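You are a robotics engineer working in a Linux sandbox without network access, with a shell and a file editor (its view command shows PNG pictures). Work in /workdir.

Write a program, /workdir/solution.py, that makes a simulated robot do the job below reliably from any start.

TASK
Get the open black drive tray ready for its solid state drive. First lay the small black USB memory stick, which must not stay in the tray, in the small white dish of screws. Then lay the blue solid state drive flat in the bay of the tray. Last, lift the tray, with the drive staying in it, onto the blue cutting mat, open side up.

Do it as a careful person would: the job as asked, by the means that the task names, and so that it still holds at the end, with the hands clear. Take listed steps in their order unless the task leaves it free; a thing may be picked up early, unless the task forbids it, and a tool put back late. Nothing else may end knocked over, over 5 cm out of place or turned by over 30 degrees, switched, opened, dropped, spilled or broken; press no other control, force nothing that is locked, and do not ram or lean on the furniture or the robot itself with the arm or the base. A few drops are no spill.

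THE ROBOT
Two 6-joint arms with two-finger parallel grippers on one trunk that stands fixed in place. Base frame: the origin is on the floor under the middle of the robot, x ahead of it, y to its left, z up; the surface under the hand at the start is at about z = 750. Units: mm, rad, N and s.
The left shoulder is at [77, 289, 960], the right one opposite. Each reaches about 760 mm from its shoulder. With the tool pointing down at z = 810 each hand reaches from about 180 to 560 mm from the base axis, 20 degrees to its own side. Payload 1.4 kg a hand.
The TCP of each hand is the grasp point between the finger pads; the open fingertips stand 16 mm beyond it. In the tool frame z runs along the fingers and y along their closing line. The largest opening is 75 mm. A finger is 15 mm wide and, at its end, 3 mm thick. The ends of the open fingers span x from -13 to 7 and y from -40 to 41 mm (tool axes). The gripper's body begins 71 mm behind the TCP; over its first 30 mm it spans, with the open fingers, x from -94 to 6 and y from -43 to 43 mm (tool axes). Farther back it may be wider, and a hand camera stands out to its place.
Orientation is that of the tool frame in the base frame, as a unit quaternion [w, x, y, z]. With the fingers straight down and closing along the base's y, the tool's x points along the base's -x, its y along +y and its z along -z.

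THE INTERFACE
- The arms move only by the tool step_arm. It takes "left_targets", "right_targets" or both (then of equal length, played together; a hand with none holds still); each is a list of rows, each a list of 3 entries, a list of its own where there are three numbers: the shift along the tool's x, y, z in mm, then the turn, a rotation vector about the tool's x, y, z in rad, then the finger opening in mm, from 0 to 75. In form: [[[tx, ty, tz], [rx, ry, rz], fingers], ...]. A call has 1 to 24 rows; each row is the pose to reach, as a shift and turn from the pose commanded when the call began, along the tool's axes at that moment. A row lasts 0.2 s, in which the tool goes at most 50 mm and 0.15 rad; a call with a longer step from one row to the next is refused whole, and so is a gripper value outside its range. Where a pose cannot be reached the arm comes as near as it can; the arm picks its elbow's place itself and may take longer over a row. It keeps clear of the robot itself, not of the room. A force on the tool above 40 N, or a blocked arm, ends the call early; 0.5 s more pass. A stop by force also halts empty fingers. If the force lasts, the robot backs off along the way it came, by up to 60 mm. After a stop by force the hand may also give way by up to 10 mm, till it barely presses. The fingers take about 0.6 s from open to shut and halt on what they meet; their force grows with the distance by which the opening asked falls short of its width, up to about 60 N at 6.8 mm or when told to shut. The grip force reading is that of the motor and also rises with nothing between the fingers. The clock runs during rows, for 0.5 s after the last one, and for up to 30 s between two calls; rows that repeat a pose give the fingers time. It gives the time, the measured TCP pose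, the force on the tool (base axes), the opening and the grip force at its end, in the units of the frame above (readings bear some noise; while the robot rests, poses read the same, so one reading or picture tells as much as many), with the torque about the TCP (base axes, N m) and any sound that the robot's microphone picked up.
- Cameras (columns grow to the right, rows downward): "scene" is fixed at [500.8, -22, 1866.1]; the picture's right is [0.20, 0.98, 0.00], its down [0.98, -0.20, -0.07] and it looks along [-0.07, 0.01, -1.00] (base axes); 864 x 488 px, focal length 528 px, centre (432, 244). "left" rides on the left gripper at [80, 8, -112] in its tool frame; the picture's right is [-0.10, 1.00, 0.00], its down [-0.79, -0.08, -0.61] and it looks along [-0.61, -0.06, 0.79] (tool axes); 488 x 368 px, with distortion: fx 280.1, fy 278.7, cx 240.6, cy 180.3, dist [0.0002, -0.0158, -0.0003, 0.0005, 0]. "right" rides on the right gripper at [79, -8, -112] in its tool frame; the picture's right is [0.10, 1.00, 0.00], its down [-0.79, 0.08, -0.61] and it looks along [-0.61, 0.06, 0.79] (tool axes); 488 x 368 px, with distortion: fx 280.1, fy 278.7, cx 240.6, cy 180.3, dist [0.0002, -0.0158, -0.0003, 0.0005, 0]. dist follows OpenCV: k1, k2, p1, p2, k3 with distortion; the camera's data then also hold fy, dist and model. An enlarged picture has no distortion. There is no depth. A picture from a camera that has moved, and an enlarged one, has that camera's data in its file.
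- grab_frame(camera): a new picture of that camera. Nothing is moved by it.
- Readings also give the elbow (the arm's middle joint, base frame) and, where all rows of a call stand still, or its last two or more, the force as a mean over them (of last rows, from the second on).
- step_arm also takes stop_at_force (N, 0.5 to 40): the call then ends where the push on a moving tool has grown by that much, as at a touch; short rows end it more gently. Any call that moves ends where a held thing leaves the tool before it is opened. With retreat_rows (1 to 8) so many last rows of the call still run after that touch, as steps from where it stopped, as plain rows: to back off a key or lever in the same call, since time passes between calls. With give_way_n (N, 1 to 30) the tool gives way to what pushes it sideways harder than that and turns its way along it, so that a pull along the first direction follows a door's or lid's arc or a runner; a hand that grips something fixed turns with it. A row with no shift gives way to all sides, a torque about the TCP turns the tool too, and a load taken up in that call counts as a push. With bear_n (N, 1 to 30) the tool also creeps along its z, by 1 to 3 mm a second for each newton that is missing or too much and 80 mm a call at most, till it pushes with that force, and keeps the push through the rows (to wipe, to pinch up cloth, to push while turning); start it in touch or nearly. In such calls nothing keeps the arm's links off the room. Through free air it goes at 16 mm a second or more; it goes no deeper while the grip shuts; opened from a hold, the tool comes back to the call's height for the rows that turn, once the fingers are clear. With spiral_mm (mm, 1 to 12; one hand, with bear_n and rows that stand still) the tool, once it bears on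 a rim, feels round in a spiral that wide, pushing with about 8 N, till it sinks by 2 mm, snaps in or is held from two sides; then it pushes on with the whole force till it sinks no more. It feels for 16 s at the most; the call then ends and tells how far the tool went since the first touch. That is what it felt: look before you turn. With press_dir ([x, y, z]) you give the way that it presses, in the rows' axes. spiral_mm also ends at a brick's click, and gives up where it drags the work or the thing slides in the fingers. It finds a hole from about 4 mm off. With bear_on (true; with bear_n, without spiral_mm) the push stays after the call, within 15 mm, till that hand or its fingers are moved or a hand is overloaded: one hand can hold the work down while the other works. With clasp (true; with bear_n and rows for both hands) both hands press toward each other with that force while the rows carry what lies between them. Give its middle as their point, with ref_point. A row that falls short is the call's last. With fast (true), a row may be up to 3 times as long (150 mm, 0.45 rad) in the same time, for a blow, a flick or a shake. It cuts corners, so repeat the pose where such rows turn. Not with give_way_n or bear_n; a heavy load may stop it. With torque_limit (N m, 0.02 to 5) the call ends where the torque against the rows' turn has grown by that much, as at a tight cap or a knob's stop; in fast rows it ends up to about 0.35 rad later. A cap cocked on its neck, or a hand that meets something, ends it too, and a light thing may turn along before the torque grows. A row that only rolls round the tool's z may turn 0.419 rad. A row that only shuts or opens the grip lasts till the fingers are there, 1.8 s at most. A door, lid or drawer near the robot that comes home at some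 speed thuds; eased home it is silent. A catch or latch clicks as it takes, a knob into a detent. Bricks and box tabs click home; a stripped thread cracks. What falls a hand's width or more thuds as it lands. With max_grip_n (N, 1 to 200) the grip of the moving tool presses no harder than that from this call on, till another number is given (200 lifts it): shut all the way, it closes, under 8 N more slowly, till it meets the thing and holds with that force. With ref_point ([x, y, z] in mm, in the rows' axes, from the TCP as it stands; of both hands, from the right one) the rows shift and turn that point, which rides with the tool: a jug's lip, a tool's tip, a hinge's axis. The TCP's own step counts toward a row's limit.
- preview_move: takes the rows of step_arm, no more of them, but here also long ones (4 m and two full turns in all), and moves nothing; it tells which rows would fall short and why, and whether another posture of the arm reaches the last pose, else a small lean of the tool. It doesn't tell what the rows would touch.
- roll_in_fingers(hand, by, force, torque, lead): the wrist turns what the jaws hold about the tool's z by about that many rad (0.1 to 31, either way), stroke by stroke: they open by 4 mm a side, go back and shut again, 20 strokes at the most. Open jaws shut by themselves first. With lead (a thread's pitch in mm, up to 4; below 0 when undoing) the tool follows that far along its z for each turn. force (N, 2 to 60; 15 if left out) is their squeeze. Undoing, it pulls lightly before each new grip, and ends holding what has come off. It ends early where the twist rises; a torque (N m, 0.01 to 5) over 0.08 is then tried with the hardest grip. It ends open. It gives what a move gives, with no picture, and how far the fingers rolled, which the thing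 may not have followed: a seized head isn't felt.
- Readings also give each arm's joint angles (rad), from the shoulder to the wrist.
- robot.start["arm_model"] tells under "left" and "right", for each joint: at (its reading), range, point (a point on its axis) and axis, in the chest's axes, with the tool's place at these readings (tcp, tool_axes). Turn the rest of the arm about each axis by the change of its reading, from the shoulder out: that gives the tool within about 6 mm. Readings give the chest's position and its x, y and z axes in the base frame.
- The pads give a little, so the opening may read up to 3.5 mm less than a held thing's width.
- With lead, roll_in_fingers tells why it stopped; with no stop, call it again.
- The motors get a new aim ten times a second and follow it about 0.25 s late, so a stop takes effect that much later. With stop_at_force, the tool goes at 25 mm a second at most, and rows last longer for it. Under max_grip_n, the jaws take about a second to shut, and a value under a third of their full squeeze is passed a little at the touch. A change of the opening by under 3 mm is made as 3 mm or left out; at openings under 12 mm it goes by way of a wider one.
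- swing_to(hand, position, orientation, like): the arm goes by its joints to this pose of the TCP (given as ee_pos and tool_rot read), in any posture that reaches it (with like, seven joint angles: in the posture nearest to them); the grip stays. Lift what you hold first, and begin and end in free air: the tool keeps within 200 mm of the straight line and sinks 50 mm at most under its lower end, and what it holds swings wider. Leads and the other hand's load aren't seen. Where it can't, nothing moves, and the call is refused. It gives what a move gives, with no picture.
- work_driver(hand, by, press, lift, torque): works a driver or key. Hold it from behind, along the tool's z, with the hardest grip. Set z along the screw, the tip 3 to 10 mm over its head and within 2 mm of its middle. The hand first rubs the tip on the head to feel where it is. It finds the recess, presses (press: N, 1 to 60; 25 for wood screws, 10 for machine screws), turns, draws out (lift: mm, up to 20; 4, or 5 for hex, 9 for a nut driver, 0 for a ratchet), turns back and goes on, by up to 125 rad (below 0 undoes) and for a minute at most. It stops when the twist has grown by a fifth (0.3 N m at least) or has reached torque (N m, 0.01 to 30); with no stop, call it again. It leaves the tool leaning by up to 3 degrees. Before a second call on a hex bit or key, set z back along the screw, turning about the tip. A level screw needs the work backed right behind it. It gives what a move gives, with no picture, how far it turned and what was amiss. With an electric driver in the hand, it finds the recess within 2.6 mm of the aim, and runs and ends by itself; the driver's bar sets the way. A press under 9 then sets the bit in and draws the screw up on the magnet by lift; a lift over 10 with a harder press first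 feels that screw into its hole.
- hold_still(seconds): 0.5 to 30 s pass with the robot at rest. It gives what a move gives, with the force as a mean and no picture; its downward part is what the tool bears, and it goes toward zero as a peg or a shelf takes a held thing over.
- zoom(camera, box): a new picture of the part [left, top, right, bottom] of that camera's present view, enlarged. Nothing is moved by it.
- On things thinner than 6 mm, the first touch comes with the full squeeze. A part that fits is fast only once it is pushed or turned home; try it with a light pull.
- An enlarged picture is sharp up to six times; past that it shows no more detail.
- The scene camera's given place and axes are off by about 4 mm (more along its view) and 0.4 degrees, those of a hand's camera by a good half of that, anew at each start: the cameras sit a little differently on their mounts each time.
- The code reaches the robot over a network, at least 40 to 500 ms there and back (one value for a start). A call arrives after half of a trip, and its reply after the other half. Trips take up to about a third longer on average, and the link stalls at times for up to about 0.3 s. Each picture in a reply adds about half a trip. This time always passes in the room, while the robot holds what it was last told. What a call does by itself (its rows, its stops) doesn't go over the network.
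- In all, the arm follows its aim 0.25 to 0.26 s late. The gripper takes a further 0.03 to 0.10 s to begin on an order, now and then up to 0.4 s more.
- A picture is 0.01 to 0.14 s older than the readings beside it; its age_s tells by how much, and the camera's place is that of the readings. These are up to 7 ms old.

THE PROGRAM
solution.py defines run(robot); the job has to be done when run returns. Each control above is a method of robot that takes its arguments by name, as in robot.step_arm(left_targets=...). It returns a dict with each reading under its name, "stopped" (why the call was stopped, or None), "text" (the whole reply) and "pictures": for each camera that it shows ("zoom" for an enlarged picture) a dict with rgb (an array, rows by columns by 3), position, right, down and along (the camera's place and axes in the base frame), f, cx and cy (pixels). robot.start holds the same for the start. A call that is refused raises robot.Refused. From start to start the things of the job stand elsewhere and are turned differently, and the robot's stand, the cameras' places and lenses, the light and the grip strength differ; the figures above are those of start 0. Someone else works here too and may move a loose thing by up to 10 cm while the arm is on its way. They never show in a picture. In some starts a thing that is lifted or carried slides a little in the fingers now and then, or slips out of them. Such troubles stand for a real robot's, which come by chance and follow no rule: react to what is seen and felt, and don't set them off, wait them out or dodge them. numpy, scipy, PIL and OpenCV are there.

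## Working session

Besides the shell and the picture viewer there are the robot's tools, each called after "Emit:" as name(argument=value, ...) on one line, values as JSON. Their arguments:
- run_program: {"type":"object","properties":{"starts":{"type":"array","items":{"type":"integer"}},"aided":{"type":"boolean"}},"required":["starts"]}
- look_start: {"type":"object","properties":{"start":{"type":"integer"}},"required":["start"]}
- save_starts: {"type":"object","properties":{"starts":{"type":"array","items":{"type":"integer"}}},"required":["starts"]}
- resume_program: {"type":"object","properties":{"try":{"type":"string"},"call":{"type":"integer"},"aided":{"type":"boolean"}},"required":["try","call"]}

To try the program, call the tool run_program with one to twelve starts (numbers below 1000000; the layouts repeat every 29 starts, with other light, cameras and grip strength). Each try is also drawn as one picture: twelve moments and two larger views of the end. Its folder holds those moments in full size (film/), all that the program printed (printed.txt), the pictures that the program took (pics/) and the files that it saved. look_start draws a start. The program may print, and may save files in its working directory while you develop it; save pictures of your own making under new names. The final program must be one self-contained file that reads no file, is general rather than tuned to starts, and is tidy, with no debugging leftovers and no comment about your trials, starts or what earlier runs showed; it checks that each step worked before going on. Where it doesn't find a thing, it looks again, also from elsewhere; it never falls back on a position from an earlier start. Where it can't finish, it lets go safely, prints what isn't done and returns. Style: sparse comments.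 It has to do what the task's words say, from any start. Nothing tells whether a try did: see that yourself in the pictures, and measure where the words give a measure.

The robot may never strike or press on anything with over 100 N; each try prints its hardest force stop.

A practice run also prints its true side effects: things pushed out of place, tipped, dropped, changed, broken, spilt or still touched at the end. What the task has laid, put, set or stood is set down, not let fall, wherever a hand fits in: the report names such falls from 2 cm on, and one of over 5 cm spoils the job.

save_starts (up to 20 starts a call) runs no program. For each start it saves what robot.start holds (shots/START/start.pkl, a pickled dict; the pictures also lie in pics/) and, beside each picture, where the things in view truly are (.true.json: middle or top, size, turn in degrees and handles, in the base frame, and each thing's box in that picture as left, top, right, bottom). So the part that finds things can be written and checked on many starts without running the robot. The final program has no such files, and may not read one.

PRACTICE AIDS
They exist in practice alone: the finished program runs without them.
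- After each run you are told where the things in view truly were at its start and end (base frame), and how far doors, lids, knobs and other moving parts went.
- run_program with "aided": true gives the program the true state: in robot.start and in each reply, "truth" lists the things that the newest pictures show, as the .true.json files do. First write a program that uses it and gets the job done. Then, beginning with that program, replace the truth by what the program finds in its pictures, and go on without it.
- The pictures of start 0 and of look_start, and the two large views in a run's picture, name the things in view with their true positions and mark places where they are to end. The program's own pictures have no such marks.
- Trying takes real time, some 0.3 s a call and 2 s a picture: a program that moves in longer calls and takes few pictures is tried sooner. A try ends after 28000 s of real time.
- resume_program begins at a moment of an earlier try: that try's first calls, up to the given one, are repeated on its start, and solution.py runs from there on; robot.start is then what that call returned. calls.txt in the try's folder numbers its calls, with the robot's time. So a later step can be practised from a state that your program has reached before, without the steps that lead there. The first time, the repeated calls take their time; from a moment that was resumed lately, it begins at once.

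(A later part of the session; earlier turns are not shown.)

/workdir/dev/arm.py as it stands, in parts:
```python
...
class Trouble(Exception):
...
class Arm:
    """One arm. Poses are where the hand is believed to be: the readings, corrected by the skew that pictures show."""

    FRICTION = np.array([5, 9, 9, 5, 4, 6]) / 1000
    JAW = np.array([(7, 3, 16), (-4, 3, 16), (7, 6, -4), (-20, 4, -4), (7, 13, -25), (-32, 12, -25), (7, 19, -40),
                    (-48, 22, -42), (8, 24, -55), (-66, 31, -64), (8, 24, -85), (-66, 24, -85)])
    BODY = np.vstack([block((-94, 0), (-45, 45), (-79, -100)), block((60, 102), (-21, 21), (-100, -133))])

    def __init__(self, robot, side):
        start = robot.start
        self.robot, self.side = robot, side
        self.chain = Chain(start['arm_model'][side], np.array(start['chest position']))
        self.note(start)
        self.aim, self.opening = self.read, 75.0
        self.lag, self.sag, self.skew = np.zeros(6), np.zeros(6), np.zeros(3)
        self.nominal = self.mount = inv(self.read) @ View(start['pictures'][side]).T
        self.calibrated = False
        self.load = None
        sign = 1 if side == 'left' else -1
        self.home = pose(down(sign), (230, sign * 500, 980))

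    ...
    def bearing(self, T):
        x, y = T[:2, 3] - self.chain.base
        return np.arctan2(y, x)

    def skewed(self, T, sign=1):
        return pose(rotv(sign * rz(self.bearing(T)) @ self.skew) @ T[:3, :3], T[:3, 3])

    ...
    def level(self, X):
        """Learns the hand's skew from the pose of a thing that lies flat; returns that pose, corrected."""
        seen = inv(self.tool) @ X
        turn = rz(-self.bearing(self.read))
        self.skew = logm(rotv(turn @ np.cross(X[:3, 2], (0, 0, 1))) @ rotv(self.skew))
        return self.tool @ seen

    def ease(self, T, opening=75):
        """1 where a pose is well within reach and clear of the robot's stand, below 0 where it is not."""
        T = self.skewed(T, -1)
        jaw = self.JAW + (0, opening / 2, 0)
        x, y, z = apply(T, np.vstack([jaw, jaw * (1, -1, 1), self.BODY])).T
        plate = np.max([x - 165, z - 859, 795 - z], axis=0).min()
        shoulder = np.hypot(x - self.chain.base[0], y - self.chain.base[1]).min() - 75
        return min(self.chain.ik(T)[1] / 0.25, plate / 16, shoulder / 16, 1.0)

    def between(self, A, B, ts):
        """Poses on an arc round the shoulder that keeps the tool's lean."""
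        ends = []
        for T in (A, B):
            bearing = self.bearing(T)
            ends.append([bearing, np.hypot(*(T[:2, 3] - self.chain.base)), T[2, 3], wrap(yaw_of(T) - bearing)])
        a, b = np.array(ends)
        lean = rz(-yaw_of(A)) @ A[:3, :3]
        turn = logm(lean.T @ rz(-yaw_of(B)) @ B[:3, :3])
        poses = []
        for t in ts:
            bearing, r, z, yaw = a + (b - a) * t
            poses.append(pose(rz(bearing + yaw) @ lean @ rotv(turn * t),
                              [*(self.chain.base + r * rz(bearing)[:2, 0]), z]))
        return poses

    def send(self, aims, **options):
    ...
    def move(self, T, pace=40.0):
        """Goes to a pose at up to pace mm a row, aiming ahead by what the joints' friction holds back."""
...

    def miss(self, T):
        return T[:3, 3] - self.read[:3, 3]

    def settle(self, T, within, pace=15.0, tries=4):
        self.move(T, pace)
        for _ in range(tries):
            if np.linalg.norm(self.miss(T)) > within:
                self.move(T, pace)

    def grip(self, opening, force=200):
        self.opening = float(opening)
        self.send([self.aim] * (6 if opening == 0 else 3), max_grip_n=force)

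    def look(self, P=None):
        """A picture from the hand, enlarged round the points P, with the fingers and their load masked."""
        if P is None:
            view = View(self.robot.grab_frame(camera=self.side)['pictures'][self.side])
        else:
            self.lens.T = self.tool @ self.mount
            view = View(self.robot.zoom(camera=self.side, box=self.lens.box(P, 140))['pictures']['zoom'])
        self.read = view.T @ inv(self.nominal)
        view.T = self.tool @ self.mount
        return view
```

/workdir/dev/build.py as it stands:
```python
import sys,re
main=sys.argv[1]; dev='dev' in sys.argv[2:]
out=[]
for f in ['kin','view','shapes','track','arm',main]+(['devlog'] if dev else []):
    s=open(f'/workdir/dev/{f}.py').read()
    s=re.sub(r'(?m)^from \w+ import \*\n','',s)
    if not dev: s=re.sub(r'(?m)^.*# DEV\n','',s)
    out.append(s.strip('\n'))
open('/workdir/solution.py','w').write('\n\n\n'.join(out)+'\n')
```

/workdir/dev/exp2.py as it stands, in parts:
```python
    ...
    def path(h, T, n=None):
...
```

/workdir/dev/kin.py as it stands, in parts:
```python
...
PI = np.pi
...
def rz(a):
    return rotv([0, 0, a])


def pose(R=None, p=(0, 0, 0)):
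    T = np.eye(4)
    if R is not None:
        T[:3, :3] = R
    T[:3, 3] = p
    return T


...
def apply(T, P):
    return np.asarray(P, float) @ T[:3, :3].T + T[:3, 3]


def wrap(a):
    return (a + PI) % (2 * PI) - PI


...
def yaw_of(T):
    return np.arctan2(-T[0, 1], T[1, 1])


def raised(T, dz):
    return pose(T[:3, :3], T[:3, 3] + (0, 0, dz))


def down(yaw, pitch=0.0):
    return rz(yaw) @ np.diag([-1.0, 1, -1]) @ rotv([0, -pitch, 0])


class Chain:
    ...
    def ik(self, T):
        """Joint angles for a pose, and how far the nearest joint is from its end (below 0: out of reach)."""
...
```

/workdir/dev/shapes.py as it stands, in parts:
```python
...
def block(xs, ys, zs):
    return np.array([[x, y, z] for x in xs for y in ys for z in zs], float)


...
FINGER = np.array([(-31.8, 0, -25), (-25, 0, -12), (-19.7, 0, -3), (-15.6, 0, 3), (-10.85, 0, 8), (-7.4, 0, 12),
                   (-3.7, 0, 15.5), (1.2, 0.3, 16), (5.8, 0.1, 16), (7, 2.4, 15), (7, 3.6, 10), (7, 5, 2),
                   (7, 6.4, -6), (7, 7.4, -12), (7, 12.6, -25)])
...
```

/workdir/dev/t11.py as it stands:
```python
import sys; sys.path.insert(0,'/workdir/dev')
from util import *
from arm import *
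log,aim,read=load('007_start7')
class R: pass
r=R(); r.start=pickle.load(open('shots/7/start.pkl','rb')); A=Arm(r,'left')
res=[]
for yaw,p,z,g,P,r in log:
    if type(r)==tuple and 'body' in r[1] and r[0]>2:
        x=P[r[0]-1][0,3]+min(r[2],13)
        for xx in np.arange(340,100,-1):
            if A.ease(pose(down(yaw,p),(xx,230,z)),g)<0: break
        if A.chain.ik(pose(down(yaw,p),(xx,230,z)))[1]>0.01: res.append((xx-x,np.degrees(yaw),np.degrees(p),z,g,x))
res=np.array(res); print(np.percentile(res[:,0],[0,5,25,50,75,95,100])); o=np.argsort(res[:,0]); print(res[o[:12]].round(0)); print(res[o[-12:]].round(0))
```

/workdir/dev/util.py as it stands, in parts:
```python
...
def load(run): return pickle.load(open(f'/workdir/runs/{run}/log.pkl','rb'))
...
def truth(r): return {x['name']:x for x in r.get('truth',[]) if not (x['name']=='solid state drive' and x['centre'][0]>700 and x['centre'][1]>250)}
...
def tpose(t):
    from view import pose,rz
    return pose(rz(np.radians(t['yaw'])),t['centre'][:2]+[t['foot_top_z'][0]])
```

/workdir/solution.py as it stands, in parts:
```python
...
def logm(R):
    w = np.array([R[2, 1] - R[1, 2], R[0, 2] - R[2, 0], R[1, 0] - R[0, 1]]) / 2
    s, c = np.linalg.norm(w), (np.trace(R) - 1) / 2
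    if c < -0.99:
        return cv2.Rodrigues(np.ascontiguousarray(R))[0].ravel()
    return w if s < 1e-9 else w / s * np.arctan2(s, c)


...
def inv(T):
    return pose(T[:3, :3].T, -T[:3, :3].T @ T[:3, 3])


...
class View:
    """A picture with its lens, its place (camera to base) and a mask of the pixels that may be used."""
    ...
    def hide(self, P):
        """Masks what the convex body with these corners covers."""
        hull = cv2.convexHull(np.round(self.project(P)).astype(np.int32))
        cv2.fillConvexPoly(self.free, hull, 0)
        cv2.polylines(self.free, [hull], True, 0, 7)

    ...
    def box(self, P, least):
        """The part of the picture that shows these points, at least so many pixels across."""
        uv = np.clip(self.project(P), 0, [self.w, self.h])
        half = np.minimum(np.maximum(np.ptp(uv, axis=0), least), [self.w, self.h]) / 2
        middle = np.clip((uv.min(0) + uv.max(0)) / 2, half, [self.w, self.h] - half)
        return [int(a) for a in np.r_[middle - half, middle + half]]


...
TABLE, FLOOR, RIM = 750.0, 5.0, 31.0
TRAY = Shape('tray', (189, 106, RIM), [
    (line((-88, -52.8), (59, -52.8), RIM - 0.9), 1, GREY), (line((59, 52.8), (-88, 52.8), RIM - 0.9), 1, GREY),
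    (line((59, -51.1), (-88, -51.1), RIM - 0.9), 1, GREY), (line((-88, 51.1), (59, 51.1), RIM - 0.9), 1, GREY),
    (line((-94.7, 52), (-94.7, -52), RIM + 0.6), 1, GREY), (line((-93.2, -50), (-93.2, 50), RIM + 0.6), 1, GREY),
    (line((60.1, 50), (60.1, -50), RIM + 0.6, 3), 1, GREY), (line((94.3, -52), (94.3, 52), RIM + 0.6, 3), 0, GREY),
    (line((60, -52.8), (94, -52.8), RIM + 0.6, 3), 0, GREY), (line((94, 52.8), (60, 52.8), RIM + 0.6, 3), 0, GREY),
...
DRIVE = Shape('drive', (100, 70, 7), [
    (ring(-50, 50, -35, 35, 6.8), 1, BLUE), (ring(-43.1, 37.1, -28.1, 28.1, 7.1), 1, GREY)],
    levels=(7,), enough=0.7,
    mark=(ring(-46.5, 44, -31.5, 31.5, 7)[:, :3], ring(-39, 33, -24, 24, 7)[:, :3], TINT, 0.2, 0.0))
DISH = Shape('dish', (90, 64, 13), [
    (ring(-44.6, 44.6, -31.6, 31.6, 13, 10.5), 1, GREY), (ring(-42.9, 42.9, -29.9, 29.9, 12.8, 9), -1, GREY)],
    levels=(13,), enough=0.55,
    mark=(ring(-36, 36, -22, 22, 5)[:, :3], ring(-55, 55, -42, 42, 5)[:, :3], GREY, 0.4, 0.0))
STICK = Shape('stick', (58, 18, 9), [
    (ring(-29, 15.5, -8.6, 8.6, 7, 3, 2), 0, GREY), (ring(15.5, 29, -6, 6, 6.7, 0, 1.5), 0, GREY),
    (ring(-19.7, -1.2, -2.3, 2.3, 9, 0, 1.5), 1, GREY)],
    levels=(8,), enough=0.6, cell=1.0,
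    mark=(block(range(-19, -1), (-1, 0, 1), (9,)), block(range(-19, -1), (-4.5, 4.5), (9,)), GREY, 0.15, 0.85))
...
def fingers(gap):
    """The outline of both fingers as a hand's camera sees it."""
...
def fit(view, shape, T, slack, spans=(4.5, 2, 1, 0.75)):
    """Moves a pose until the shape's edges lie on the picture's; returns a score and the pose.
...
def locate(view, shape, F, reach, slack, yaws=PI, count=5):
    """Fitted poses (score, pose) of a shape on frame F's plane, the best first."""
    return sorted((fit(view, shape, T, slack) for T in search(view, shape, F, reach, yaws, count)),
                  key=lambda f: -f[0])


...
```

```bash
cd /workdir; python3 - <<'E'
s=open('dev/arm.py').read()
s=s.replace("    BODY = np.vstack([block((-94, 0), (-45, 45), (-79, -100)), block((60, 102), (-21, 21), (-100, -133))])\n","    BODY = block((-100, 0), (-45, 45), (-74, -100))\n")
a=s.index('    def ease'); b=s.index('    def between')
s=s[:a]+'''    def ease(self, T, opening=75):
        """1 where a pose is well within reach and clear of the robot's stand, below 0 where it is not."""
        T = self.skewed(T, -1)
        jaw = self.JAW + (0, opening / 2, 0)
        x, y, z = apply(T, np.vstack([jaw, jaw * (1, -1, 1), self.BODY, self.nominal[:3, 3] + (2, 0, -4)])).T
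        ahead, above = x - 165, np.maximum(z - 859, 795 - z)
        plate = np.where((ahead > 0) & (above > 0), np.hypot(ahead, above), np.maximum(ahead, above))
        clear = np.minimum(plate, np.hypot(x - self.chain.base[0], y - self.chain.base[1]) - 72)
        clear[-1] -= 22
        return min(self.chain.ik(T)[1] / 0.25, clear.min() / 16, 1.0)

'''+s[b:]
open('dev/arm.py','w').write(s)
E
python3 dev/t11.py | head -8
cat > dev/tplan.py <<'E'
import sys,time; sys.path.insert(0,'/workdir/dev')
from util import *
from arm import *
from itertools import product
class R: pass
def tool_at(point,yaw,pitch):
    R=down(yaw,pitch)
    return pose(R,np.array(point)-[*(R[:2,2]*12),(FINGER*[1,0,1]@R[2]).min()])
PITCH=np.radians([0,8,-8,15,-15,22,-22,30,-30])
def spot(arm,T,g): return min(arm.ease(raised(T,dz),g) for dz in (0,25,50))
def route(arm,A,B,up,g):
    e=min(spot(arm,A,g),spot(arm,B,g))
    if e<0: return e
    return min([e]+[arm.ease(T,g) for T in arm.between(raised(A,up),raised(B,up),np.linspace(0,1,6)[1:-1])])
for i in range(29):
    s=pickle.load(open(f'shots/{i}/start.pkl','rb')); t=truth({'truth':json.load(open(f'shots/{i}/pics/000_scene.true.json'))['things']})
    r=R(); r.start=s; arms=[Arm(r,'left'),Arm(r,'right')]
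    tray,drive,dish=[tpose(t[n]) for n in('enclosure tray','solid state drive','screw dish')]
    stick=tray@pose(rz(PI/2),(-20,0,5))
    out=[]
    for X,Y,pts,g in ((stick,dish@pose(None,(0,0,8)),[(-5,0,2.5)],36),(drive,tray@pose(None,(-16.4,0,5)),[(0,0,1),(20,0,1),(-20,0,1)],75)):
        o=[]
        for arm,p,y,f,pt in product(arms,PITCH,(0,PI),(0,PI),pts):
            G=tool_at(pt,y,p)
            o.append((round(min(route(arm,X@G,Y@pose(rz(f))@G,45,g),1),2),-abs(pt[0]),-abs(round(np.degrees(p))),arm.side[0],round(np.degrees(p))))
        out.append(max(o)[::1])
    m=np.array(t['blue cutting mat']['top']); t0=time.time(); o=[]
    for arm,p,y,w in product(arms,PITCH,(0,PI),(-52,52)):
            G=tool_at((0,w,14),y,p); A=tray@G
            if spot(arm,A,24)<0.6: continue
            for yaw in np.arange(0,2*PI,PI/12):
              ext=np.abs(rz(yaw)[:2,:2])@[94.5,53]
              for mg in (45,30,20,10,0):
                for yy in np.linspace(-1,1,5):
                  Y=pose(rz(yaw),(m[0]-150+mg+ext[0],m[1]+yy*(225-mg-ext[1]),753))
                  B=Y@G
                  o.append((-mg/30+abs(p)*1.5+abs(wrap(yaw-yaw_of(tray)))*0.2+np.linalg.norm(Y[:2,3]-tray[:2,3])/600,mg,arm,A,B,p,yaw))
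    o.sort(key=lambda a:a[0]); best=None
    for k,a in enumerate(o):
        if a[2].ease(a[4],24)>=0.6 and route(a[2],a[3],a[4],35,24)>=0.6: best=(a[1],a[2].side[0],round(np.degrees(a[5])),round(np.degrees(wrap(a[6]-yaw_of(tray)))),a[4][:2,3].round(0)); break
    print(i,out,m[:2],best,k,round(time.time()-t0,1))
E
python3 dev/tplan.py | sed 's/np.float64//g'
```

```text
[-22.  -7.  -1.   1.   7.  38.  64.]
[[ -22. -123.   15.  781.   75.  256.]
 [ -11. -103.    9.  812.   75.  230.]
 [ -10. -122.   22.  767.   75.  252.]
 [ -10. -122.   18.  812.   75.  229.]
 [ -10.  -96.   -7.  840.   75.  218.]
 [  -8.   30.   22.  840.   24.  188.]
 [  -8. -121.    6.  781.   75.  262.]
0 [(1.0, -5, -8, 'r', 8), (1.0, 0, 0, 'l', 0)] [650. -50.] (45, 'r', 0, -51, array([ 546., -136.])) 174 0.4
1 [(1.0, -5, 0, 'r', 0), (1.0, 0, 0, 'l', 0)] [650.   0.] (45, 'l', -8, 177, array([546.,  87.])) 964 0.2
2 [(1.0, -5, -8, 'r', 8), (1.0, 0, 0, 'l', 0)] [ 700. -100.] (10, 'r', 8, -11, array([ 561., -222.])) 5537 0.6
3 [((0.05), -5, -8, 'r', 8), (1.0, 0, 0, 'l', 0)] [650.   0.] (45, 'l', -15, 8, array([546.,  89.])) 274 0.3
4 [(1.0, -5, 0, 'r', 0), (1.0, 0, 0, 'l', 0)] [ 650. -100.] (45, 'r', 8, 38, array([ 546., -187.])) 507 0.4
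5 [(1.0, -5, 0, 'r', 0), (1.0, -20, -22, 'l', -22)] [650. -50.] (45, 'r', 0, -145, array([ 546., -136.])) 1130 0.5
6 [(1.0, -5, 0, 'r', 0), (1.0, 0, 0, 'l', 0)] [650. -50.] (45, 'r', 0, -106, array([ 546., -136.])) 568 0.3
7 [(1.0, -5, 0, 'r', 0), ((-0.84), 0, -15, 'r', 15)] [650. -50.] (45, 'r', 0, -118, array([ 546., -136.])) 703 0.4
8 [(1.0, -5, 0, 'r', 0), (1.0, 0, 0, 'l', 0)] [700. -50.] (10, 'r', 0, -90, array([ 561., -170.])) 5093 0.6
9 [(1.0, -5, 0, 'r', 0), (1.0, 0, 0, 'l', 0)] [650. -50.] (45, 'r', 0, -125, array([ 546., -136.])) 595 0.4
10 [(1.0, -5, 0, 'r', 0), (1.0, 0, 0, 'l', 0)] [600. -50.] (45, 'r', 0, -34, array([ 543., -148.])) 136 0.4
11 [(1.0, -5, 0, 'r', 0), (1.0, 0, 0, 'l', 0)] [700.   0.] (20, 'r', -22, -24, array([ 571., -115.])) 8571 1.0
12 [(1.0, -5, 0, 'r', 0), (1.0, 0, 0, 'l', 0)] [650.   0.] (45, 'l', -8, 75, array([546.,  87.])) 471 0.3
13 [(1.0, -5, -15, 'r', 15), (1.0, 0, 0, 'l', 0)] [700.   0.] (10, 'l', -8, 82, array([561., 122.])) 4687 0.5
14 [(1.0, -5, 0, 'r', 0), (1.0, 0, 0, 'l', 0)] [650.   0.] (45, 'l', -8, 61, array([546.,  87.])) 655 0.4
15 [(1.0, -5, 0, 'r', 0), (1.0, 0, -8, 'l', 8)] [ 700. -100.] (45, 'r', -30, -36, array([ 619., -167.])) 4080 0.7
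16 [(1.0, -5, 0, 'r', 0), (1.0, 0, 0, 'l', 0)] [ 600. -100.] (45, 'r', 0, 27, array([ 496., -100.])) 38 0.4
17 [(1.0, -5, 0, 'r', 0), (1.0, 0, 0, 'l', 0)] [650.   0.] (45, 'l', -8, 62, array([546.,  87.])) 700 0.4
18 [(1.0, -5, 0, 'r', 0), (1.0, 0, 0, 'l', 0)] [650. -50.] (45, 'r', 0, -71, array([ 546., -136.])) 194 0.3
19 [(1.0, -5, 0, 'r', 0), (1.0, 0, 0, 'l', 0)] [650.   0.] (45, 'l', 30, -8, array([546.,  92.])) 2278 0.5
20 [(1.0, -5, 0, 'r', 0), (1.0, 0, 0, 'l', 0)] [650. -50.] (45, 'r', 0, -33, array([ 546., -136.])) 94 0.4
21 [(1.0, -5, 0, 'r', 0), (1.0, 0, 0, 'l', 0)] [650.   0.] (45, 'l', -8, 41, array([546.,  87.])) 424 0.5
22 [(1.0, -5, 0, 'r', 0), (1.0, -20, -8, 'l', -8)] [650. -50.] (45, 'r', 0, -146, array([ 546., -136.])) 909 0.4
23 [(1.0, -5, -8, 'r', -8), (1.0, -20, 0, 'l', 0)] [ 650. -100.] (45, 'r', 0, -60, array([ 546., -143.])) 188 0.4
24 [(1.0, -5, 0, 'r', 0), (1.0, 0, 0, 'l', 0)] [700.   0.] (10, 'l', -8, 156, array([561., 122.])) 10669 1.1
25 [(1.0, -5, 0, 'r', 0), ((0.45), -20, -30, 'l', 30)] [650. -50.] (45, 'r', 15, 2, array([ 546., -139.])) 251 0.3
26 [(1.0, -5, 0, 'r', 0), ((0.76), -20, -8, 'l', -8)] [ 650. -100.] (45, 'r', 0, -43, array([ 546., -143.])) 128 0.5
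27 [(1.0, -5, 0, 'r', 0), (1.0, 0, 0, 'l', 0)] [650. -50.] (45, 'r', 30, -20, array([546., -56.])) 1433 0.3
28 [(1.0, -5, 0, 'r', 0), (1.0, 0, 0, 'l', 0)] [650. -50.] (45, 'r', 0, -86, array([ 546., -136.])) 302 0.2
```

```bash
cd /workdir; python3 - <<'E'
s=open('dev/arm.py').read()
s=s.replace('''        self.nominal = self.mount = inv(self.read) @ View(start['pictures'][side]).T
        self.calibrated = False
        self.load = None
''','''        self.lens = View(start['pictures'][side])
        self.nominal = self.mount = inv(self.read) @ self.lens.T
        self.calibrated = False
''')
s=s.replace('''        self.aim, self.opening = self.read, 75.0
''','''        self.aim, self.opening = self.read, 75.0
''')
a=s.index('    def miss')
s=s[:a]+'''    def miss(self, T):
        return T[:3, 3] - self.read[:3, 3]

    def settle(self, T, within, pace=20.0, tries=4):
        self.move(T, pace)
        for _ in range(tries):
            if np.linalg.norm(self.miss(T)) > within:
                self.move(T, pace)

    def touch_down(self, gap, press, depth):
        """Sinks until the hand trails its aim by press mm, and takes that push off again."""
        start = self.read[2, 3] - self.aim[2, 3]
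        for step in [gap + press] + [3] * int(depth / 3):
            self.send([raised(self.aim, -dz) for dz in np.linspace(0, step, int(step / 2) + 2)[1:]] * 1)
            trail = self.read[2, 3] - self.aim[2, 3] - start
            log('touch', step, round(trail, 1), self.read[:3, 3].round(1))  # DEV
            if trail > press:
                self.send([raised(self.aim, trail)])
                return
        raise Trouble('nothing was felt under the hand')

    def grip(self, opening, force=200):
        self.opening = float(opening)
        self.send([self.aim] * (5 if opening == 0 else 3), max_grip_n=force)

    def look(self, P=None):
        """A picture from the hand, enlarged round the points P."""
        if P is None:
            view = View(self.robot.grab_frame(camera=self.side)['pictures'][self.side])
        else:
            self.lens.T = self.tool @ self.mount
            view = View(self.robot.zoom(camera=self.side, box=self.lens.box(P, 140))['pictures']['zoom'])
        self.read = view.T @ inv(self.nominal)
        view.T = self.tool @ self.mount
        return view

    def hide_hand(self, view):
        for side in (-1, 1):
            for part in (self.JAW[:6], self.JAW[4:]):
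                P = np.vstack([part + (1, self.gap / 2, 1), part * (1, 0, 1) + (-1, self.gap / 2 - 1, 1)])
                view.hide(apply(self.tool, P * (1, side, 1)))
        view.hide(apply(self.tool, block((-94, 8), (-62, 62), (-62, -90))))

    def calibrate(self):
        """Finds the camera's true place on the hand from the fingers' outline against a bright ground."""
        outline = fingers(self.gap)
        view = self.look(apply(self.tool, outline.P * (1, 1.2, 1) + (0, 0, 12)))
        view.T = self.nominal
        score, T = fit(view, outline, np.eye(4), (4, 4, 4, 0.002, 0.002, 0.002), (4, 1.6, 1, 0.75))
        log('calibrate', self.side, round(score, 2), T[:3, 3].round(1), view=view, shape=outline, T=T)  # DEV
        if score > 0.6:
            self.mount, self.calibrated = inv(T) @ self.nominal, True
'''
open('dev/arm.py','w').write(s)
E
cat > dev/job.py <<'E'
from arm import *
from itertools import product

BAY = -16.4
FROM_ABOVE = (10, 10, 8, 0.005, 0.005, 0.1)
FROM_HAND = (10, 10, 10, 0.07, 0.07, 0.1)
ON_PLANE = (4, 4, 0.7, 0.01, 0.01, 0.1)
IN_HAND = (5, 1.5, 4, 0.04, 0.12, 0.03)


def grasp(point, yaw, pitch):
    """The tool's pose with the fingertips' lowest point at this point."""
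    R = down(yaw, pitch)
    return pose(R, np.array(point) - [*(12 * R[:2, 2]), (FINGER * (1, 0, 1) @ R[2]).min()])


def flat(T, z=TABLE):
    return pose(rz(yaw_of(T)), (*T[:2, 3], z))


def within(T, shape, F, lo, hi):
    """Whether a shape's corners lie between these bounds (x, y) of frame F."""
    P = apply(inv(F) @ T, shape.corners)[:, :2]
    return (P > lo).all() and (P < hi).all()


class Errand:
    """How one thing is taken and laid down.

    grasps: (cost, tool in the thing's frame); goals: (cost, thing in the receiver's frame);
    stops: heights over the grasp at which the hand looks; carry: the thing's height over the table on its way.
    """

    def __init__(self, thing, receiver, grasps, goals, opening, release, force, width, stops, play, carry, press):
        self.thing, self.receiver, self.grasps, self.goals = thing, receiver, grasps, goals
        self.opening, self.release, self.force, self.width = opening, release, force, width
        self.stops, self.play, self.carry, self.press = stops, play, carry, press


def grasps(points, pitches):
    return [(cost + 1.5 * abs(pitch), grasp(point, yaw, pitch))
            for (cost, point), yaw, pitch in product(points, (0, PI), np.radians(pitches))]


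PITCHES = (0, 8, -8, 15, -15, 22, -22, 30, -30)
STICK_ERRAND = Errand(
    STICK, DISH, grasps([(0, (-5, 0, 2.5))], PITCHES),
    [(abs(skew), pose(rz(yaw + skew), (0, 0, 8))) for yaw in (0, PI) for skew in (0, 0.3, -0.3, 0.6, -0.6)],
    opening=36, release=28, force=20, width=18, stops=(100, 40, 12), play=2.5, carry=43, press=1.5)
DRIVE_ERRAND = Errand(
    DRIVE, TRAY, grasps([(0, (0, 0, 1)), (0.6, (20, 0, 1)), (0.6, (-20, 0, 1))], PITCHES),
    [(0, pose(rz(yaw), (BAY, 0, FLOOR))) for yaw in (0, PI)],
    opening=75, release=75, force=35, width=70, stops=(100, 25, 9), play=0.8, carry=45, press=2.5)
TRAY_ERRAND = Errand(
    TRAY, None, grasps([(0, (0, -52, 14)), (0, (0, 52, 14))], PITCHES + (37,)), None,
    opening=22, release=18, force=200, width=1.7, stops=(100, 28), play=2.0, carry=30, press=7)


class Job:
    def __init__(self, robot):
        self.robot = robot
        self.scene = View(robot.start['pictures']['scene'])
        self.arms = [Arm(robot, 'left'), Arm(robot, 'right')]
        self.seen = {}
        self.mat = None
        self.load = None

    # Finding things

    def overhead(self, centre, half):
        P = block((-1, 1), (-1, 1), (0,)) * (*half, 0) + (*centre, TABLE)
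        return View(self.robot.zoom(camera='scene', box=self.scene.box(P, 80))['pictures']['zoom'])

    def areas(self, shape):
        if shape is STICK:
            areas = [((x, y), (105, 105)) for x in (270, 470) for y in range(-400, 401, 200)]
        else:
            areas = [((390, y), (200, 180)) for y in (0, 330, -330)]
        if shape not in self.seen:
            return areas
        last = self.seen[shape][:2, 3]
        return [(last, (110, 110))] + sorted(areas, key=lambda area: np.linalg.norm(area[0] - last))

    def from_above(self, shape):
        for centre, reach in self.areas(shape):
            view = self.overhead(centre, np.add(reach, 0.7 * shape.radius))
            found = locate(view, shape, pose(None, (*centre, TABLE)), reach, FROM_ABOVE)
            log('area', shape.name, np.round(centre), [round(f[0], 2) for f in found], view=view, shape=shape, T=found[0][1])  # DEV
            for score, T in found[:2]:
                if score > 0.7 * shape.enough:
                    close = self.overhead(T[:2, 3], (shape.radius + 15,) * 2)
                    score, T = locate(close, shape, T, (12, 12), FROM_ABOVE, count=3)[0]
                    log('close', shape.name, round(score, 2), view=close, shape=shape, T=T)  # DEV
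                    if score > shape.enough:
                        return close, T

    def from_hands(self, shape):
        for arm in self.arms:
            sign = np.sign(arm.home[1, 3])
            for x, y in ((300, 280), (440, 280), (440, 60), (300, 60)):
                arm.move(pose(down(-0.3 * sign, -0.25), (x, sign * y, 930)))
                view = arm.look()
                arm.hide_hand(view)
                score, T = locate(view, shape, pose(None, (x, sign * y, TABLE)), (150, 170), FROM_HAND)[0]
                log('sweep', shape.name, round(score, 2), view=view, shape=shape, T=T)  # DEV
                if score > shape.enough:
                    found = self.sight(arm, shape, T)
                    self.park()
                    return found
            self.park()

    def find(self, shape):
        """Looks for a thing with the hands parked; returns the picture and the thing's pose in it."""
        found = self.from_above(shape) or self.from_hands(shape)
        if not found:
            raise Trouble(f'the {shape.name} was not found')
        self.seen[shape] = flat(found[1])
        return found

    def inside(self, view, F, shape, z, reach):
        """The pose of a thing that lies at height z in the vessel F, or None."""
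        score, T = locate(view, shape, F @ pose(None, (0, 0, z)), reach, ON_PLANE, count=6)[0]
        log('inside', shape.name, round(score, 2), (inv(F) @ T)[:3, 3].round(1), view=view, shape=shape, T=T)  # DEV
        return T if score > shape.enough else None

    def find_mat(self):
        for _ in range(3):
            self.mat = find_mat(View(self.robot.grab_frame(camera='scene')['pictures']['scene']))
            if self.mat:
                return self.mat
        raise Trouble('the mat was not found')

    def sight(self, arm, shape, X, held=None):
        """Finds a thing near X with a hand's camera; returns the picture and the thing's pose."""
        for margin, reach, yaws in ((15, 25, 0.2), (None, 130, PI)):
            view = arm.look(margin and apply(X, shape.corners + np.sign(shape.corners) * (margin, margin, 0)))
            arm.hide_hand(view)
            if held is not None:
                view.hide(apply(arm.tool, held))
            found = locate(view, shape, X, (reach, reach), FROM_HAND, yaws, 4) + [fit(view, shape, X, FROM_HAND)]
            score, T = max(found, key=lambda f: f[0])
            log('sight', shape.name, round(score, 2), 'shift', (T - X)[:3, 3].round(1), 'tilt', np.degrees(T[:2, 2]).round(1), view=view, shape=shape, T=T)  # DEV
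            if score > shape.enough:
                T = arm.level(T)
                view.T = arm.tool @ arm.mount
                self.seen[shape] = flat(T)
                return view, T
        raise Trouble(f'the {shape.name} is not where it was')

    def sight_stick(self, arm, X):
        view, tray = self.sight(arm, TRAY, self.tray)
        X = tray @ inv(self.tray) @ X
        self.tray = tray
        score, T = locate(view, STICK, X, (12, 12), ON_PLANE, 0.3, 3)[0]
        log('stick', round(score, 2), (inv(tray) @ T)[:3, 3].round(1), view=view, shape=STICK, T=T)  # DEV
        if score < STICK.enough:
            raise Trouble('the stick is not where it was')
        return T

    # Moving things

    def park(self):
        for arm in self.arms:
            if np.linalg.norm(arm.miss(arm.home)) > 40:
                if arm.read[2, 3] < TABLE + 130:
                    arm.move(raised(arm.tool, TABLE + 140 - arm.read[2, 3]), 25)
                arm.opening = 75.0
                arm.move(arm.home)

    def calibrate(self, arm):
        F, half = self.mat
        toward = arm.bearing(F)
        for back, turn in ((190, 0), (150, 0.15), (220, -0.15)):
            if not arm.calibrated:
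                T = pose(down(toward + turn, 0.45), (*F[:2, 3], TABLE + 130) - back * rz(toward)[:, 0])
                while arm.ease(T) < 1:
                    T[:3, 3] -= 10 * rz(toward)[:, 0]
                arm.move(T)
                arm.calibrate()

    def ease(self, arm, errand, A, B):
        """How easily an arm takes a thing with the tool at A and lays it down with the tool at B."""
        ease = 1.0
        for T in (B, A, raised(B, 25), raised(A, 25)):
            ease = min(ease, arm.ease(T, errand.opening))
            if ease < 0:
                return ease
        way = arm.between(raised(A, errand.carry), raised(B, errand.carry), np.linspace(0, 1, 6))
        return min(ease, *(arm.ease(T, errand.opening) for T in way))

    def plan(self, errand, X, goals):
        """The best (arm, grasp, goal) for a thing at X, or None; goals are (cost, pose)."""
        options = []
        for arm, (cost, G) in product(self.arms, errand.grasps):
            A = X @ G
            if arm.ease(A, errand.opening) > 0.3:
                cost += np.linalg.norm(A[:2, 3] - arm.chain.base) / 1000 + 0.1 * abs(wrap(yaw_of(A) - arm.bearing(A)))
                options += [(cost + more + 0.15 * abs(wrap(yaw_of(Y) - yaw_of(X))), arm, G, Y) for more, Y in goals]
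        least, best = np.inf, None
        for cost, arm, G, Y in sorted(options, key=lambda option: option[0]):
            if cost > least:
                break
            ease = self.ease(arm, errand, X @ G, Y @ G)
            if ease > 0.3 and cost + 2 * (1 - ease) < least:
                least, best = cost + 2 * (1 - ease), (arm, G, Y)
        if best: log('plan', errand.thing.name, best[0].side, round(least, 2), 'pitch', round(np.degrees(np.arcsin(-best[1][2, 0]))), 'at', (X @ best[1])[:3, 3].round(), round(np.degrees(yaw_of(X @ best[1]))), 'to', (best[2] @ best[1])[:3, 3].round(), round(np.degrees(yaw_of(best[2] @ best[1]))), 'ease', round(self.ease(best[0], errand, X @ best[1], best[2] @ best[1]), 2))  # DEV
        return best

    def take(self, errand, X, goals, sight):
        """Grasps the thing that lies near X; returns the arm, the thing's pose in the hand and its goal."""
        for _ in range(4):
            plan = self.plan(errand, X, goals)
            if not plan:
                raise Trouble(f'the {errand.thing.name} is out of reach')
            arm, G, Y = plan
            if np.linalg.norm(arm.miss(arm.home)) < 40:
                self.park()
                self.calibrate(arm)
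            arm.opening = float(errand.opening)
            arm.move(raised(X @ G, errand.stops[0]))
            was, X = X, sight(arm, X)
            if np.linalg.norm((X - was)[:2, 3]) < 30 and self.ease(arm, errand, X @ G, Y @ G) > 0.2:
                break
        else:
            raise Trouble(f'no way to grasp the {errand.thing.name}')
        for height in errand.stops[1:] + errand.stops[-1:] * 4:
            arm.settle(raised(X @ G, height), errand.play if height == errand.stops[-1] else 4)
            X = sight(arm, X)
            miss = arm.miss(raised(X @ G, height)) @ X[:3, :3]
            log('miss', height, miss.round(1), 'z', round(X[2, 3], 1))  # DEV
            if height == errand.stops[-1] and abs(miss[1]) < errand.play and np.linalg.norm(miss) < 4:
                break
        else:
            raise Trouble(f'the hand did not come to rest over the {errand.thing.name}')
        arm.settle(X @ G, 1.2, 8, tries=1)
        log('down', (arm.miss(X @ G) @ X[:3, :3]).round(1))  # DEV
        if arm.miss(X @ G)[2] < -3:
            raise Trouble(f'a finger came down on the {errand.thing.name}')
        H = inv(arm.tool) @ X
        H[1, 3] = inv(G)[1, 3]
        arm.grip(0, errand.force)
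        self.load = errand, arm, arm.tool
        self.check_grip()
        return arm, H, Y

    def check_grip(self):
        errand, arm, _ = self.load
        log('gap', arm.gap)  # DEV
        if not errand.width - 5 < arm.gap < errand.width + 3:
            self.load = None
            raise Trouble(f'the {errand.thing.name} is not in the fingers')

    def in_hand(self, H):
        """The load's pose in the hand, as the hand's camera sees it now."""
        errand, arm, _ = self.load
        self.check_grip()
        view = arm.look(apply(arm.tool @ H, errand.thing.corners * 1.25))
        arm.hide_hand(view)
        score, T = fit(view, errand.thing, arm.tool @ H, IN_HAND)
        E = inv(arm.tool @ H) @ T; log('in hand', round(score, 2), E[:3, 3].round(1), np.degrees(logm(E[:3, :3])).round(1), view=view, shape=errand.thing, T=T)  # DEV
        return inv(arm.tool) @ T if score > errand.thing.enough else H

    def carry(self, H, Y, table):
        errand, arm, _ = self.load
        height = table + errand.carry
        arm.move(raised(arm.tool, height - (arm.tool @ H)[2, 3]), 12)
        H = self.in_hand(H)
        arm.settle(flat(arm.tool @ H, height) @ inv(H), 4, 12, tries=1)
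        arm.move(flat(Y, height) @ inv(H), 22)
        return self.in_hand(H)

    def lay(self, H, F, Y):
        """Lays the load down at Y in the receiver that stands near F."""
        errand, arm, _ = self.load
        place = inv(F) @ Y
        for height in (errand.carry - place[2, 3], 20):
            F = self.sight(arm, errand.receiver, F, apply(H, errand.thing.corners * 1.06))[1]
            arm.settle(raised(F @ place, height) @ inv(H), 1.5)
        H = self.in_hand(H)
        F = self.sight(arm, errand.receiver, F, apply(H, errand.thing.corners * 1.06))[1]
        arm.settle(raised(F @ place, 12) @ inv(H), 1.5)
        arm.move(raised(F @ place, 4) @ inv(H), 8)
        self.put_down(-arm.miss(F @ place @ inv(H))[2], 9)

    def put_down(self, gap, depth):
        errand, arm, _ = self.load
        arm.touch_down(gap, errand.press, depth)
        self.check_grip()
        arm.grip(errand.release)
        self.load = None
        arm.move(raised(arm.tool, 45), 12)

    def recover(self):
        if self.load:
            errand, arm, origin = self.load
            if arm.gap > errand.width - 5:
                arm.move(raised(arm.tool, origin[2, 3] + errand.carry - arm.read[2, 3]), 12)
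                arm.move(raised(origin, errand.carry), 22)
                arm.move(raised(origin, 6), 12)
                self.put_down(6, 15)
            self.load = None
        for arm in self.arms:
            if arm.opening == 0:
                arm.grip(min(arm.gap + 14, 75))
        self.park()

    # The steps

    def stick_is_in_dish(self):
        view, dish = self.find(DISH)
        stick = self.inside(view, dish, STICK, 5, (25, 20))
        return stick is not None and within(stick, STICK, dish, (-46, -33), (46, 33))

    def drive_is_in_bay(self):
        view, tray = self.find(TRAY)
        drive = self.inside(view, tray @ pose(None, (BAY, 0, 0)), DRIVE, FLOOR, (30, 20))
        return drive is not None and within(drive, DRIVE, tray, (-94, -52), (53, 52))

    def tray_is_on_mat(self):
        F, half = self.find_mat()
        return within(self.seen[TRAY], TRAY, F, 3 - half, half - 3)

    def move_stick(self):
        errand, dish = STICK_ERRAND, self.seen[DISH]
        view, tray = self.find(TRAY)
        X = self.inside(view, tray @ pose(None, (BAY, 0, 0)), STICK, FLOOR, (70, 45))
        if X is None:
            raise Trouble('the stick was not found')
        self.tray = flat(tray)
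        X = self.tray @ inv(tray) @ X
        arm, H, Y = self.take(errand, X, [(cost, dish @ Y) for cost, Y in errand.goals], self.sight_stick)
        self.lay(self.carry(H, Y, self.tray[2, 3]), dish, Y)

    def move_drive(self):
        errand, tray = DRIVE_ERRAND, self.seen[TRAY]
        X = flat(self.find(DRIVE)[1])
        arm, H, Y = self.take(errand, X, [(cost, tray @ Y) for cost, Y in errand.goals],
                              lambda arm, X: self.sight(arm, DRIVE, X)[1])
        self.lay(self.carry(H, Y, (arm.tool @ H)[2, 3]), tray, Y)

    def move_tray(self):
        errand, X = TRAY_ERRAND, self.seen[TRAY]
        F, half = self.mat
        goals = []
        for yaw, margin in product(np.arange(0, 2 * PI, PI / 12), (45, 30, 20, 10, 0, -25)):
            room = half - margin - np.abs(rz(yaw)[:2, :2]) @ TRAY.corners[-1, :2]
            for spot in product((-1, -0.5, 0, 0.5, 1), repeat=2):
                Y = F @ pose(rz(yaw), (*(room * spot), 0))
                if max(np.abs(spot)) == 1 and Y[0, 3] < F[0, 3]:
                    goals.append(((45 - margin) / 25 + np.linalg.norm((Y - X)[:2, 3]) / 600, Y))
        arm, H, Y = self.take(errand, X, goals, lambda arm, X: self.sight(arm, TRAY, X)[1])
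        table = (arm.tool @ H)[2, 3]
        H = self.carry(H, Y, table)
        arm.move(flat(Y, table + 15) @ inv(H), 8)
        self.put_down(6, 36)

    def work(self):
        """Does the first step that is not done, over and over; returns what is left undone."""
        steps = [(self.stick_is_in_dish, self.move_stick, 'the USB stick is not in the dish'),
                 (self.drive_is_in_bay, self.move_drive, 'the drive is not in the bay'),
                 (self.tray_is_on_mat, self.move_tray, 'the tray is not on the mat')]
        tries = [0] * len(steps)
        k = 0
        while True:
            try:
                self.recover()
                self.find_mat()
                k = next((k for k, step in enumerate(steps) if not step[0]()), None)
                if k is None:
                    return []
                if tries[k] >= 3:
                    break
                tries[k] += 1
                steps[k][1]()
            except Trouble as trouble:
                print(trouble)
                self.troubles = getattr(self, 'troubles', 0) + 1
                if self.troubles > 4:
                    break
        return [step[2] for step in steps[k:]]


def run(robot):
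    for text in Job(robot).work():
        print('Not done:', text)
E
cat > dev/devlog.py <<'E'
import pickle, time, traceback
np.set_printoptions(precision=2, suppress=True, linewidth=200)
LOG = []
class Spy:
    def __init__(self, robot):
        self.r = robot; self.start = robot.start; self.Refused = robot.Refused; self.n = 0; self.t = 0
    def __getattr__(self, name):
        def call(**kw):
            r = getattr(self.r, name)(**kw); self.n += 1; self.t = r.get('time', self.t)
            LOG.append(('call', self.n, name, kw, {k: v for k, v in r.items() if k != 'pictures'}))
            extra = [k for k in r if not k.startswith(('left_', 'right_', 'chest')) and k not in ('stopped', 'text', 'time', 'pictures', 'truth') and 'joints allow' not in k and name == 'step_arm']
            if extra or r['stopped']: log('REPLY', r['stopped'], {k: r[k] for k in extra})
            return r
        return call
SPY = []
def log(*a, view=None, shape=None, T=None):
    text = ' '.join(str(x) for x in a).replace('np.float64', '')
    where = ''
    if T is not None: where = ' @%s %.1f' % (T[:3, 3].round(1), np.degrees(yaw_of(T)))
    OUT.write('%d %.0fs %s%s\n' % (SPY[0].n, SPY[0].t, text, where)); OUT.flush()
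    if view is not None:
        LOG.append(('view', SPY[0].n, text, dict(rgb=view.rgb, T=view.T.copy(), f=view.f, c=view.c, dist=view.dist, free=view.free.copy()), shape.name, T))
_run = run
def run(robot):
    global OUT
    OUT = open('dev.txt', 'w')
    SPY.append(Spy(robot))
    import builtins
    globals()['print'] = lambda *a: (builtins.print(*a), log('PRINT', *a))
    try:
        _run(SPY[0])
    finally:
        log('cpu', round(time.process_time()))
        pickle.dump(LOG, open('log.pkl', 'wb'))
E
python3 dev/build.py job dev; python3 -c "import ast;ast.parse(open('/workdir/solution.py').read())"; wc -l solution.py
```

```text
998 solution.py
```

Emit:
run_program(starts=[0], aided=true)

```text
start 0: the program ran to its end; ended at 199 s after 151 calls; force stops 0; side effects: none; picture: runs/008_start0/film.png
truly, at the start (base frame, mm): usb stick middle [388.0, 21.0, 759.0], turned -129.0 degrees; white screw dish top [304.0, -323.0, 751.0], turned -174.0 degrees; solid state drive middle [303.0, 321.0, 753.0], turned -89.0 degrees; black enclosure tray bay top [385.0, 24.0, 755.0], turned 141.0 degrees; enclosure tray middle [372.0, 34.0, 766.0], turned 141.0 degrees; blue cutting mat top [650.0, -50.0, 753.0], turned -90.0 degrees; black enclosure power switch middle [293.0, 87.0, 767.0], turned to -12.0 degrees (shut -12.0, open 12.0); drive screw middle [330.0, -312.0, 754.0], turned -65.0 degrees; drive screw middle [309.0, -314.0, 755.0], turned -136.0 degrees; drive screw middle [291.0, -318.0, 754.0], turned 81.0 degrees; drive screw middle [277.0, -319.0, 754.0], turned -38.0 degrees; screw dish middle [304.0, -323.0, 756.0], turned -174.0 degrees; drive screw middle [310.0, -327.0, 754.0], turned 28.0 degrees; drive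 screw middle [331.0, -329.0, 755.0], turned -147.0 degrees; drive screw middle [297.0, -333.0, 754.0], turned 39.0 degrees; drive screw middle [280.0, -333.0, 755.0], turned -86.0 degrees
truly, at the end (base frame, mm): usb stick middle [304.0, -323.0, 762.0], turned -175.0 degrees; white screw dish top [304.0, -323.0, 751.0], turned -174.0 degrees; solid state drive middle [606.0, -157.0, 761.0], turned -89.0 degrees; black enclosure tray bay top [604.0, -159.0, 758.0], turned 91.0 degrees; enclosure tray middle [604.0, -142.0, 769.0], turned 91.0 degrees; blue cutting mat top [650.0, -50.0, 753.0], turned -90.0 degrees; screw dish middle [304.0, -323.0, 756.0], turned -174.0 degrees; drive screw middle [331.0, -329.0, 755.0], turned -147.0 degrees; hard drive middle [525.0, 570.0, 763.0], turned -95.0 degrees; square usb plug middle [546.0, -531.0, 756.0], turned 160.0 degrees; hard drive middle [535.0, 375.0, 763.0], turned -86.0 degrees; screwdriver middle [574.0, -398.0, 757.0], turned -153.0 degrees; rubber foot middle [503.0, 745.0, 753.0], turned -90.0 degrees; plastic backing card middle [520.0, 735.0, 750.0], turned 0.0 degrees
truly, parts that move: black enclosure power switch turns from -12 (shut) to 12 (open) degrees: -12 at the start, -12 to -12 on the way, -12 at the end
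the left arm stopped short: out of reach
```

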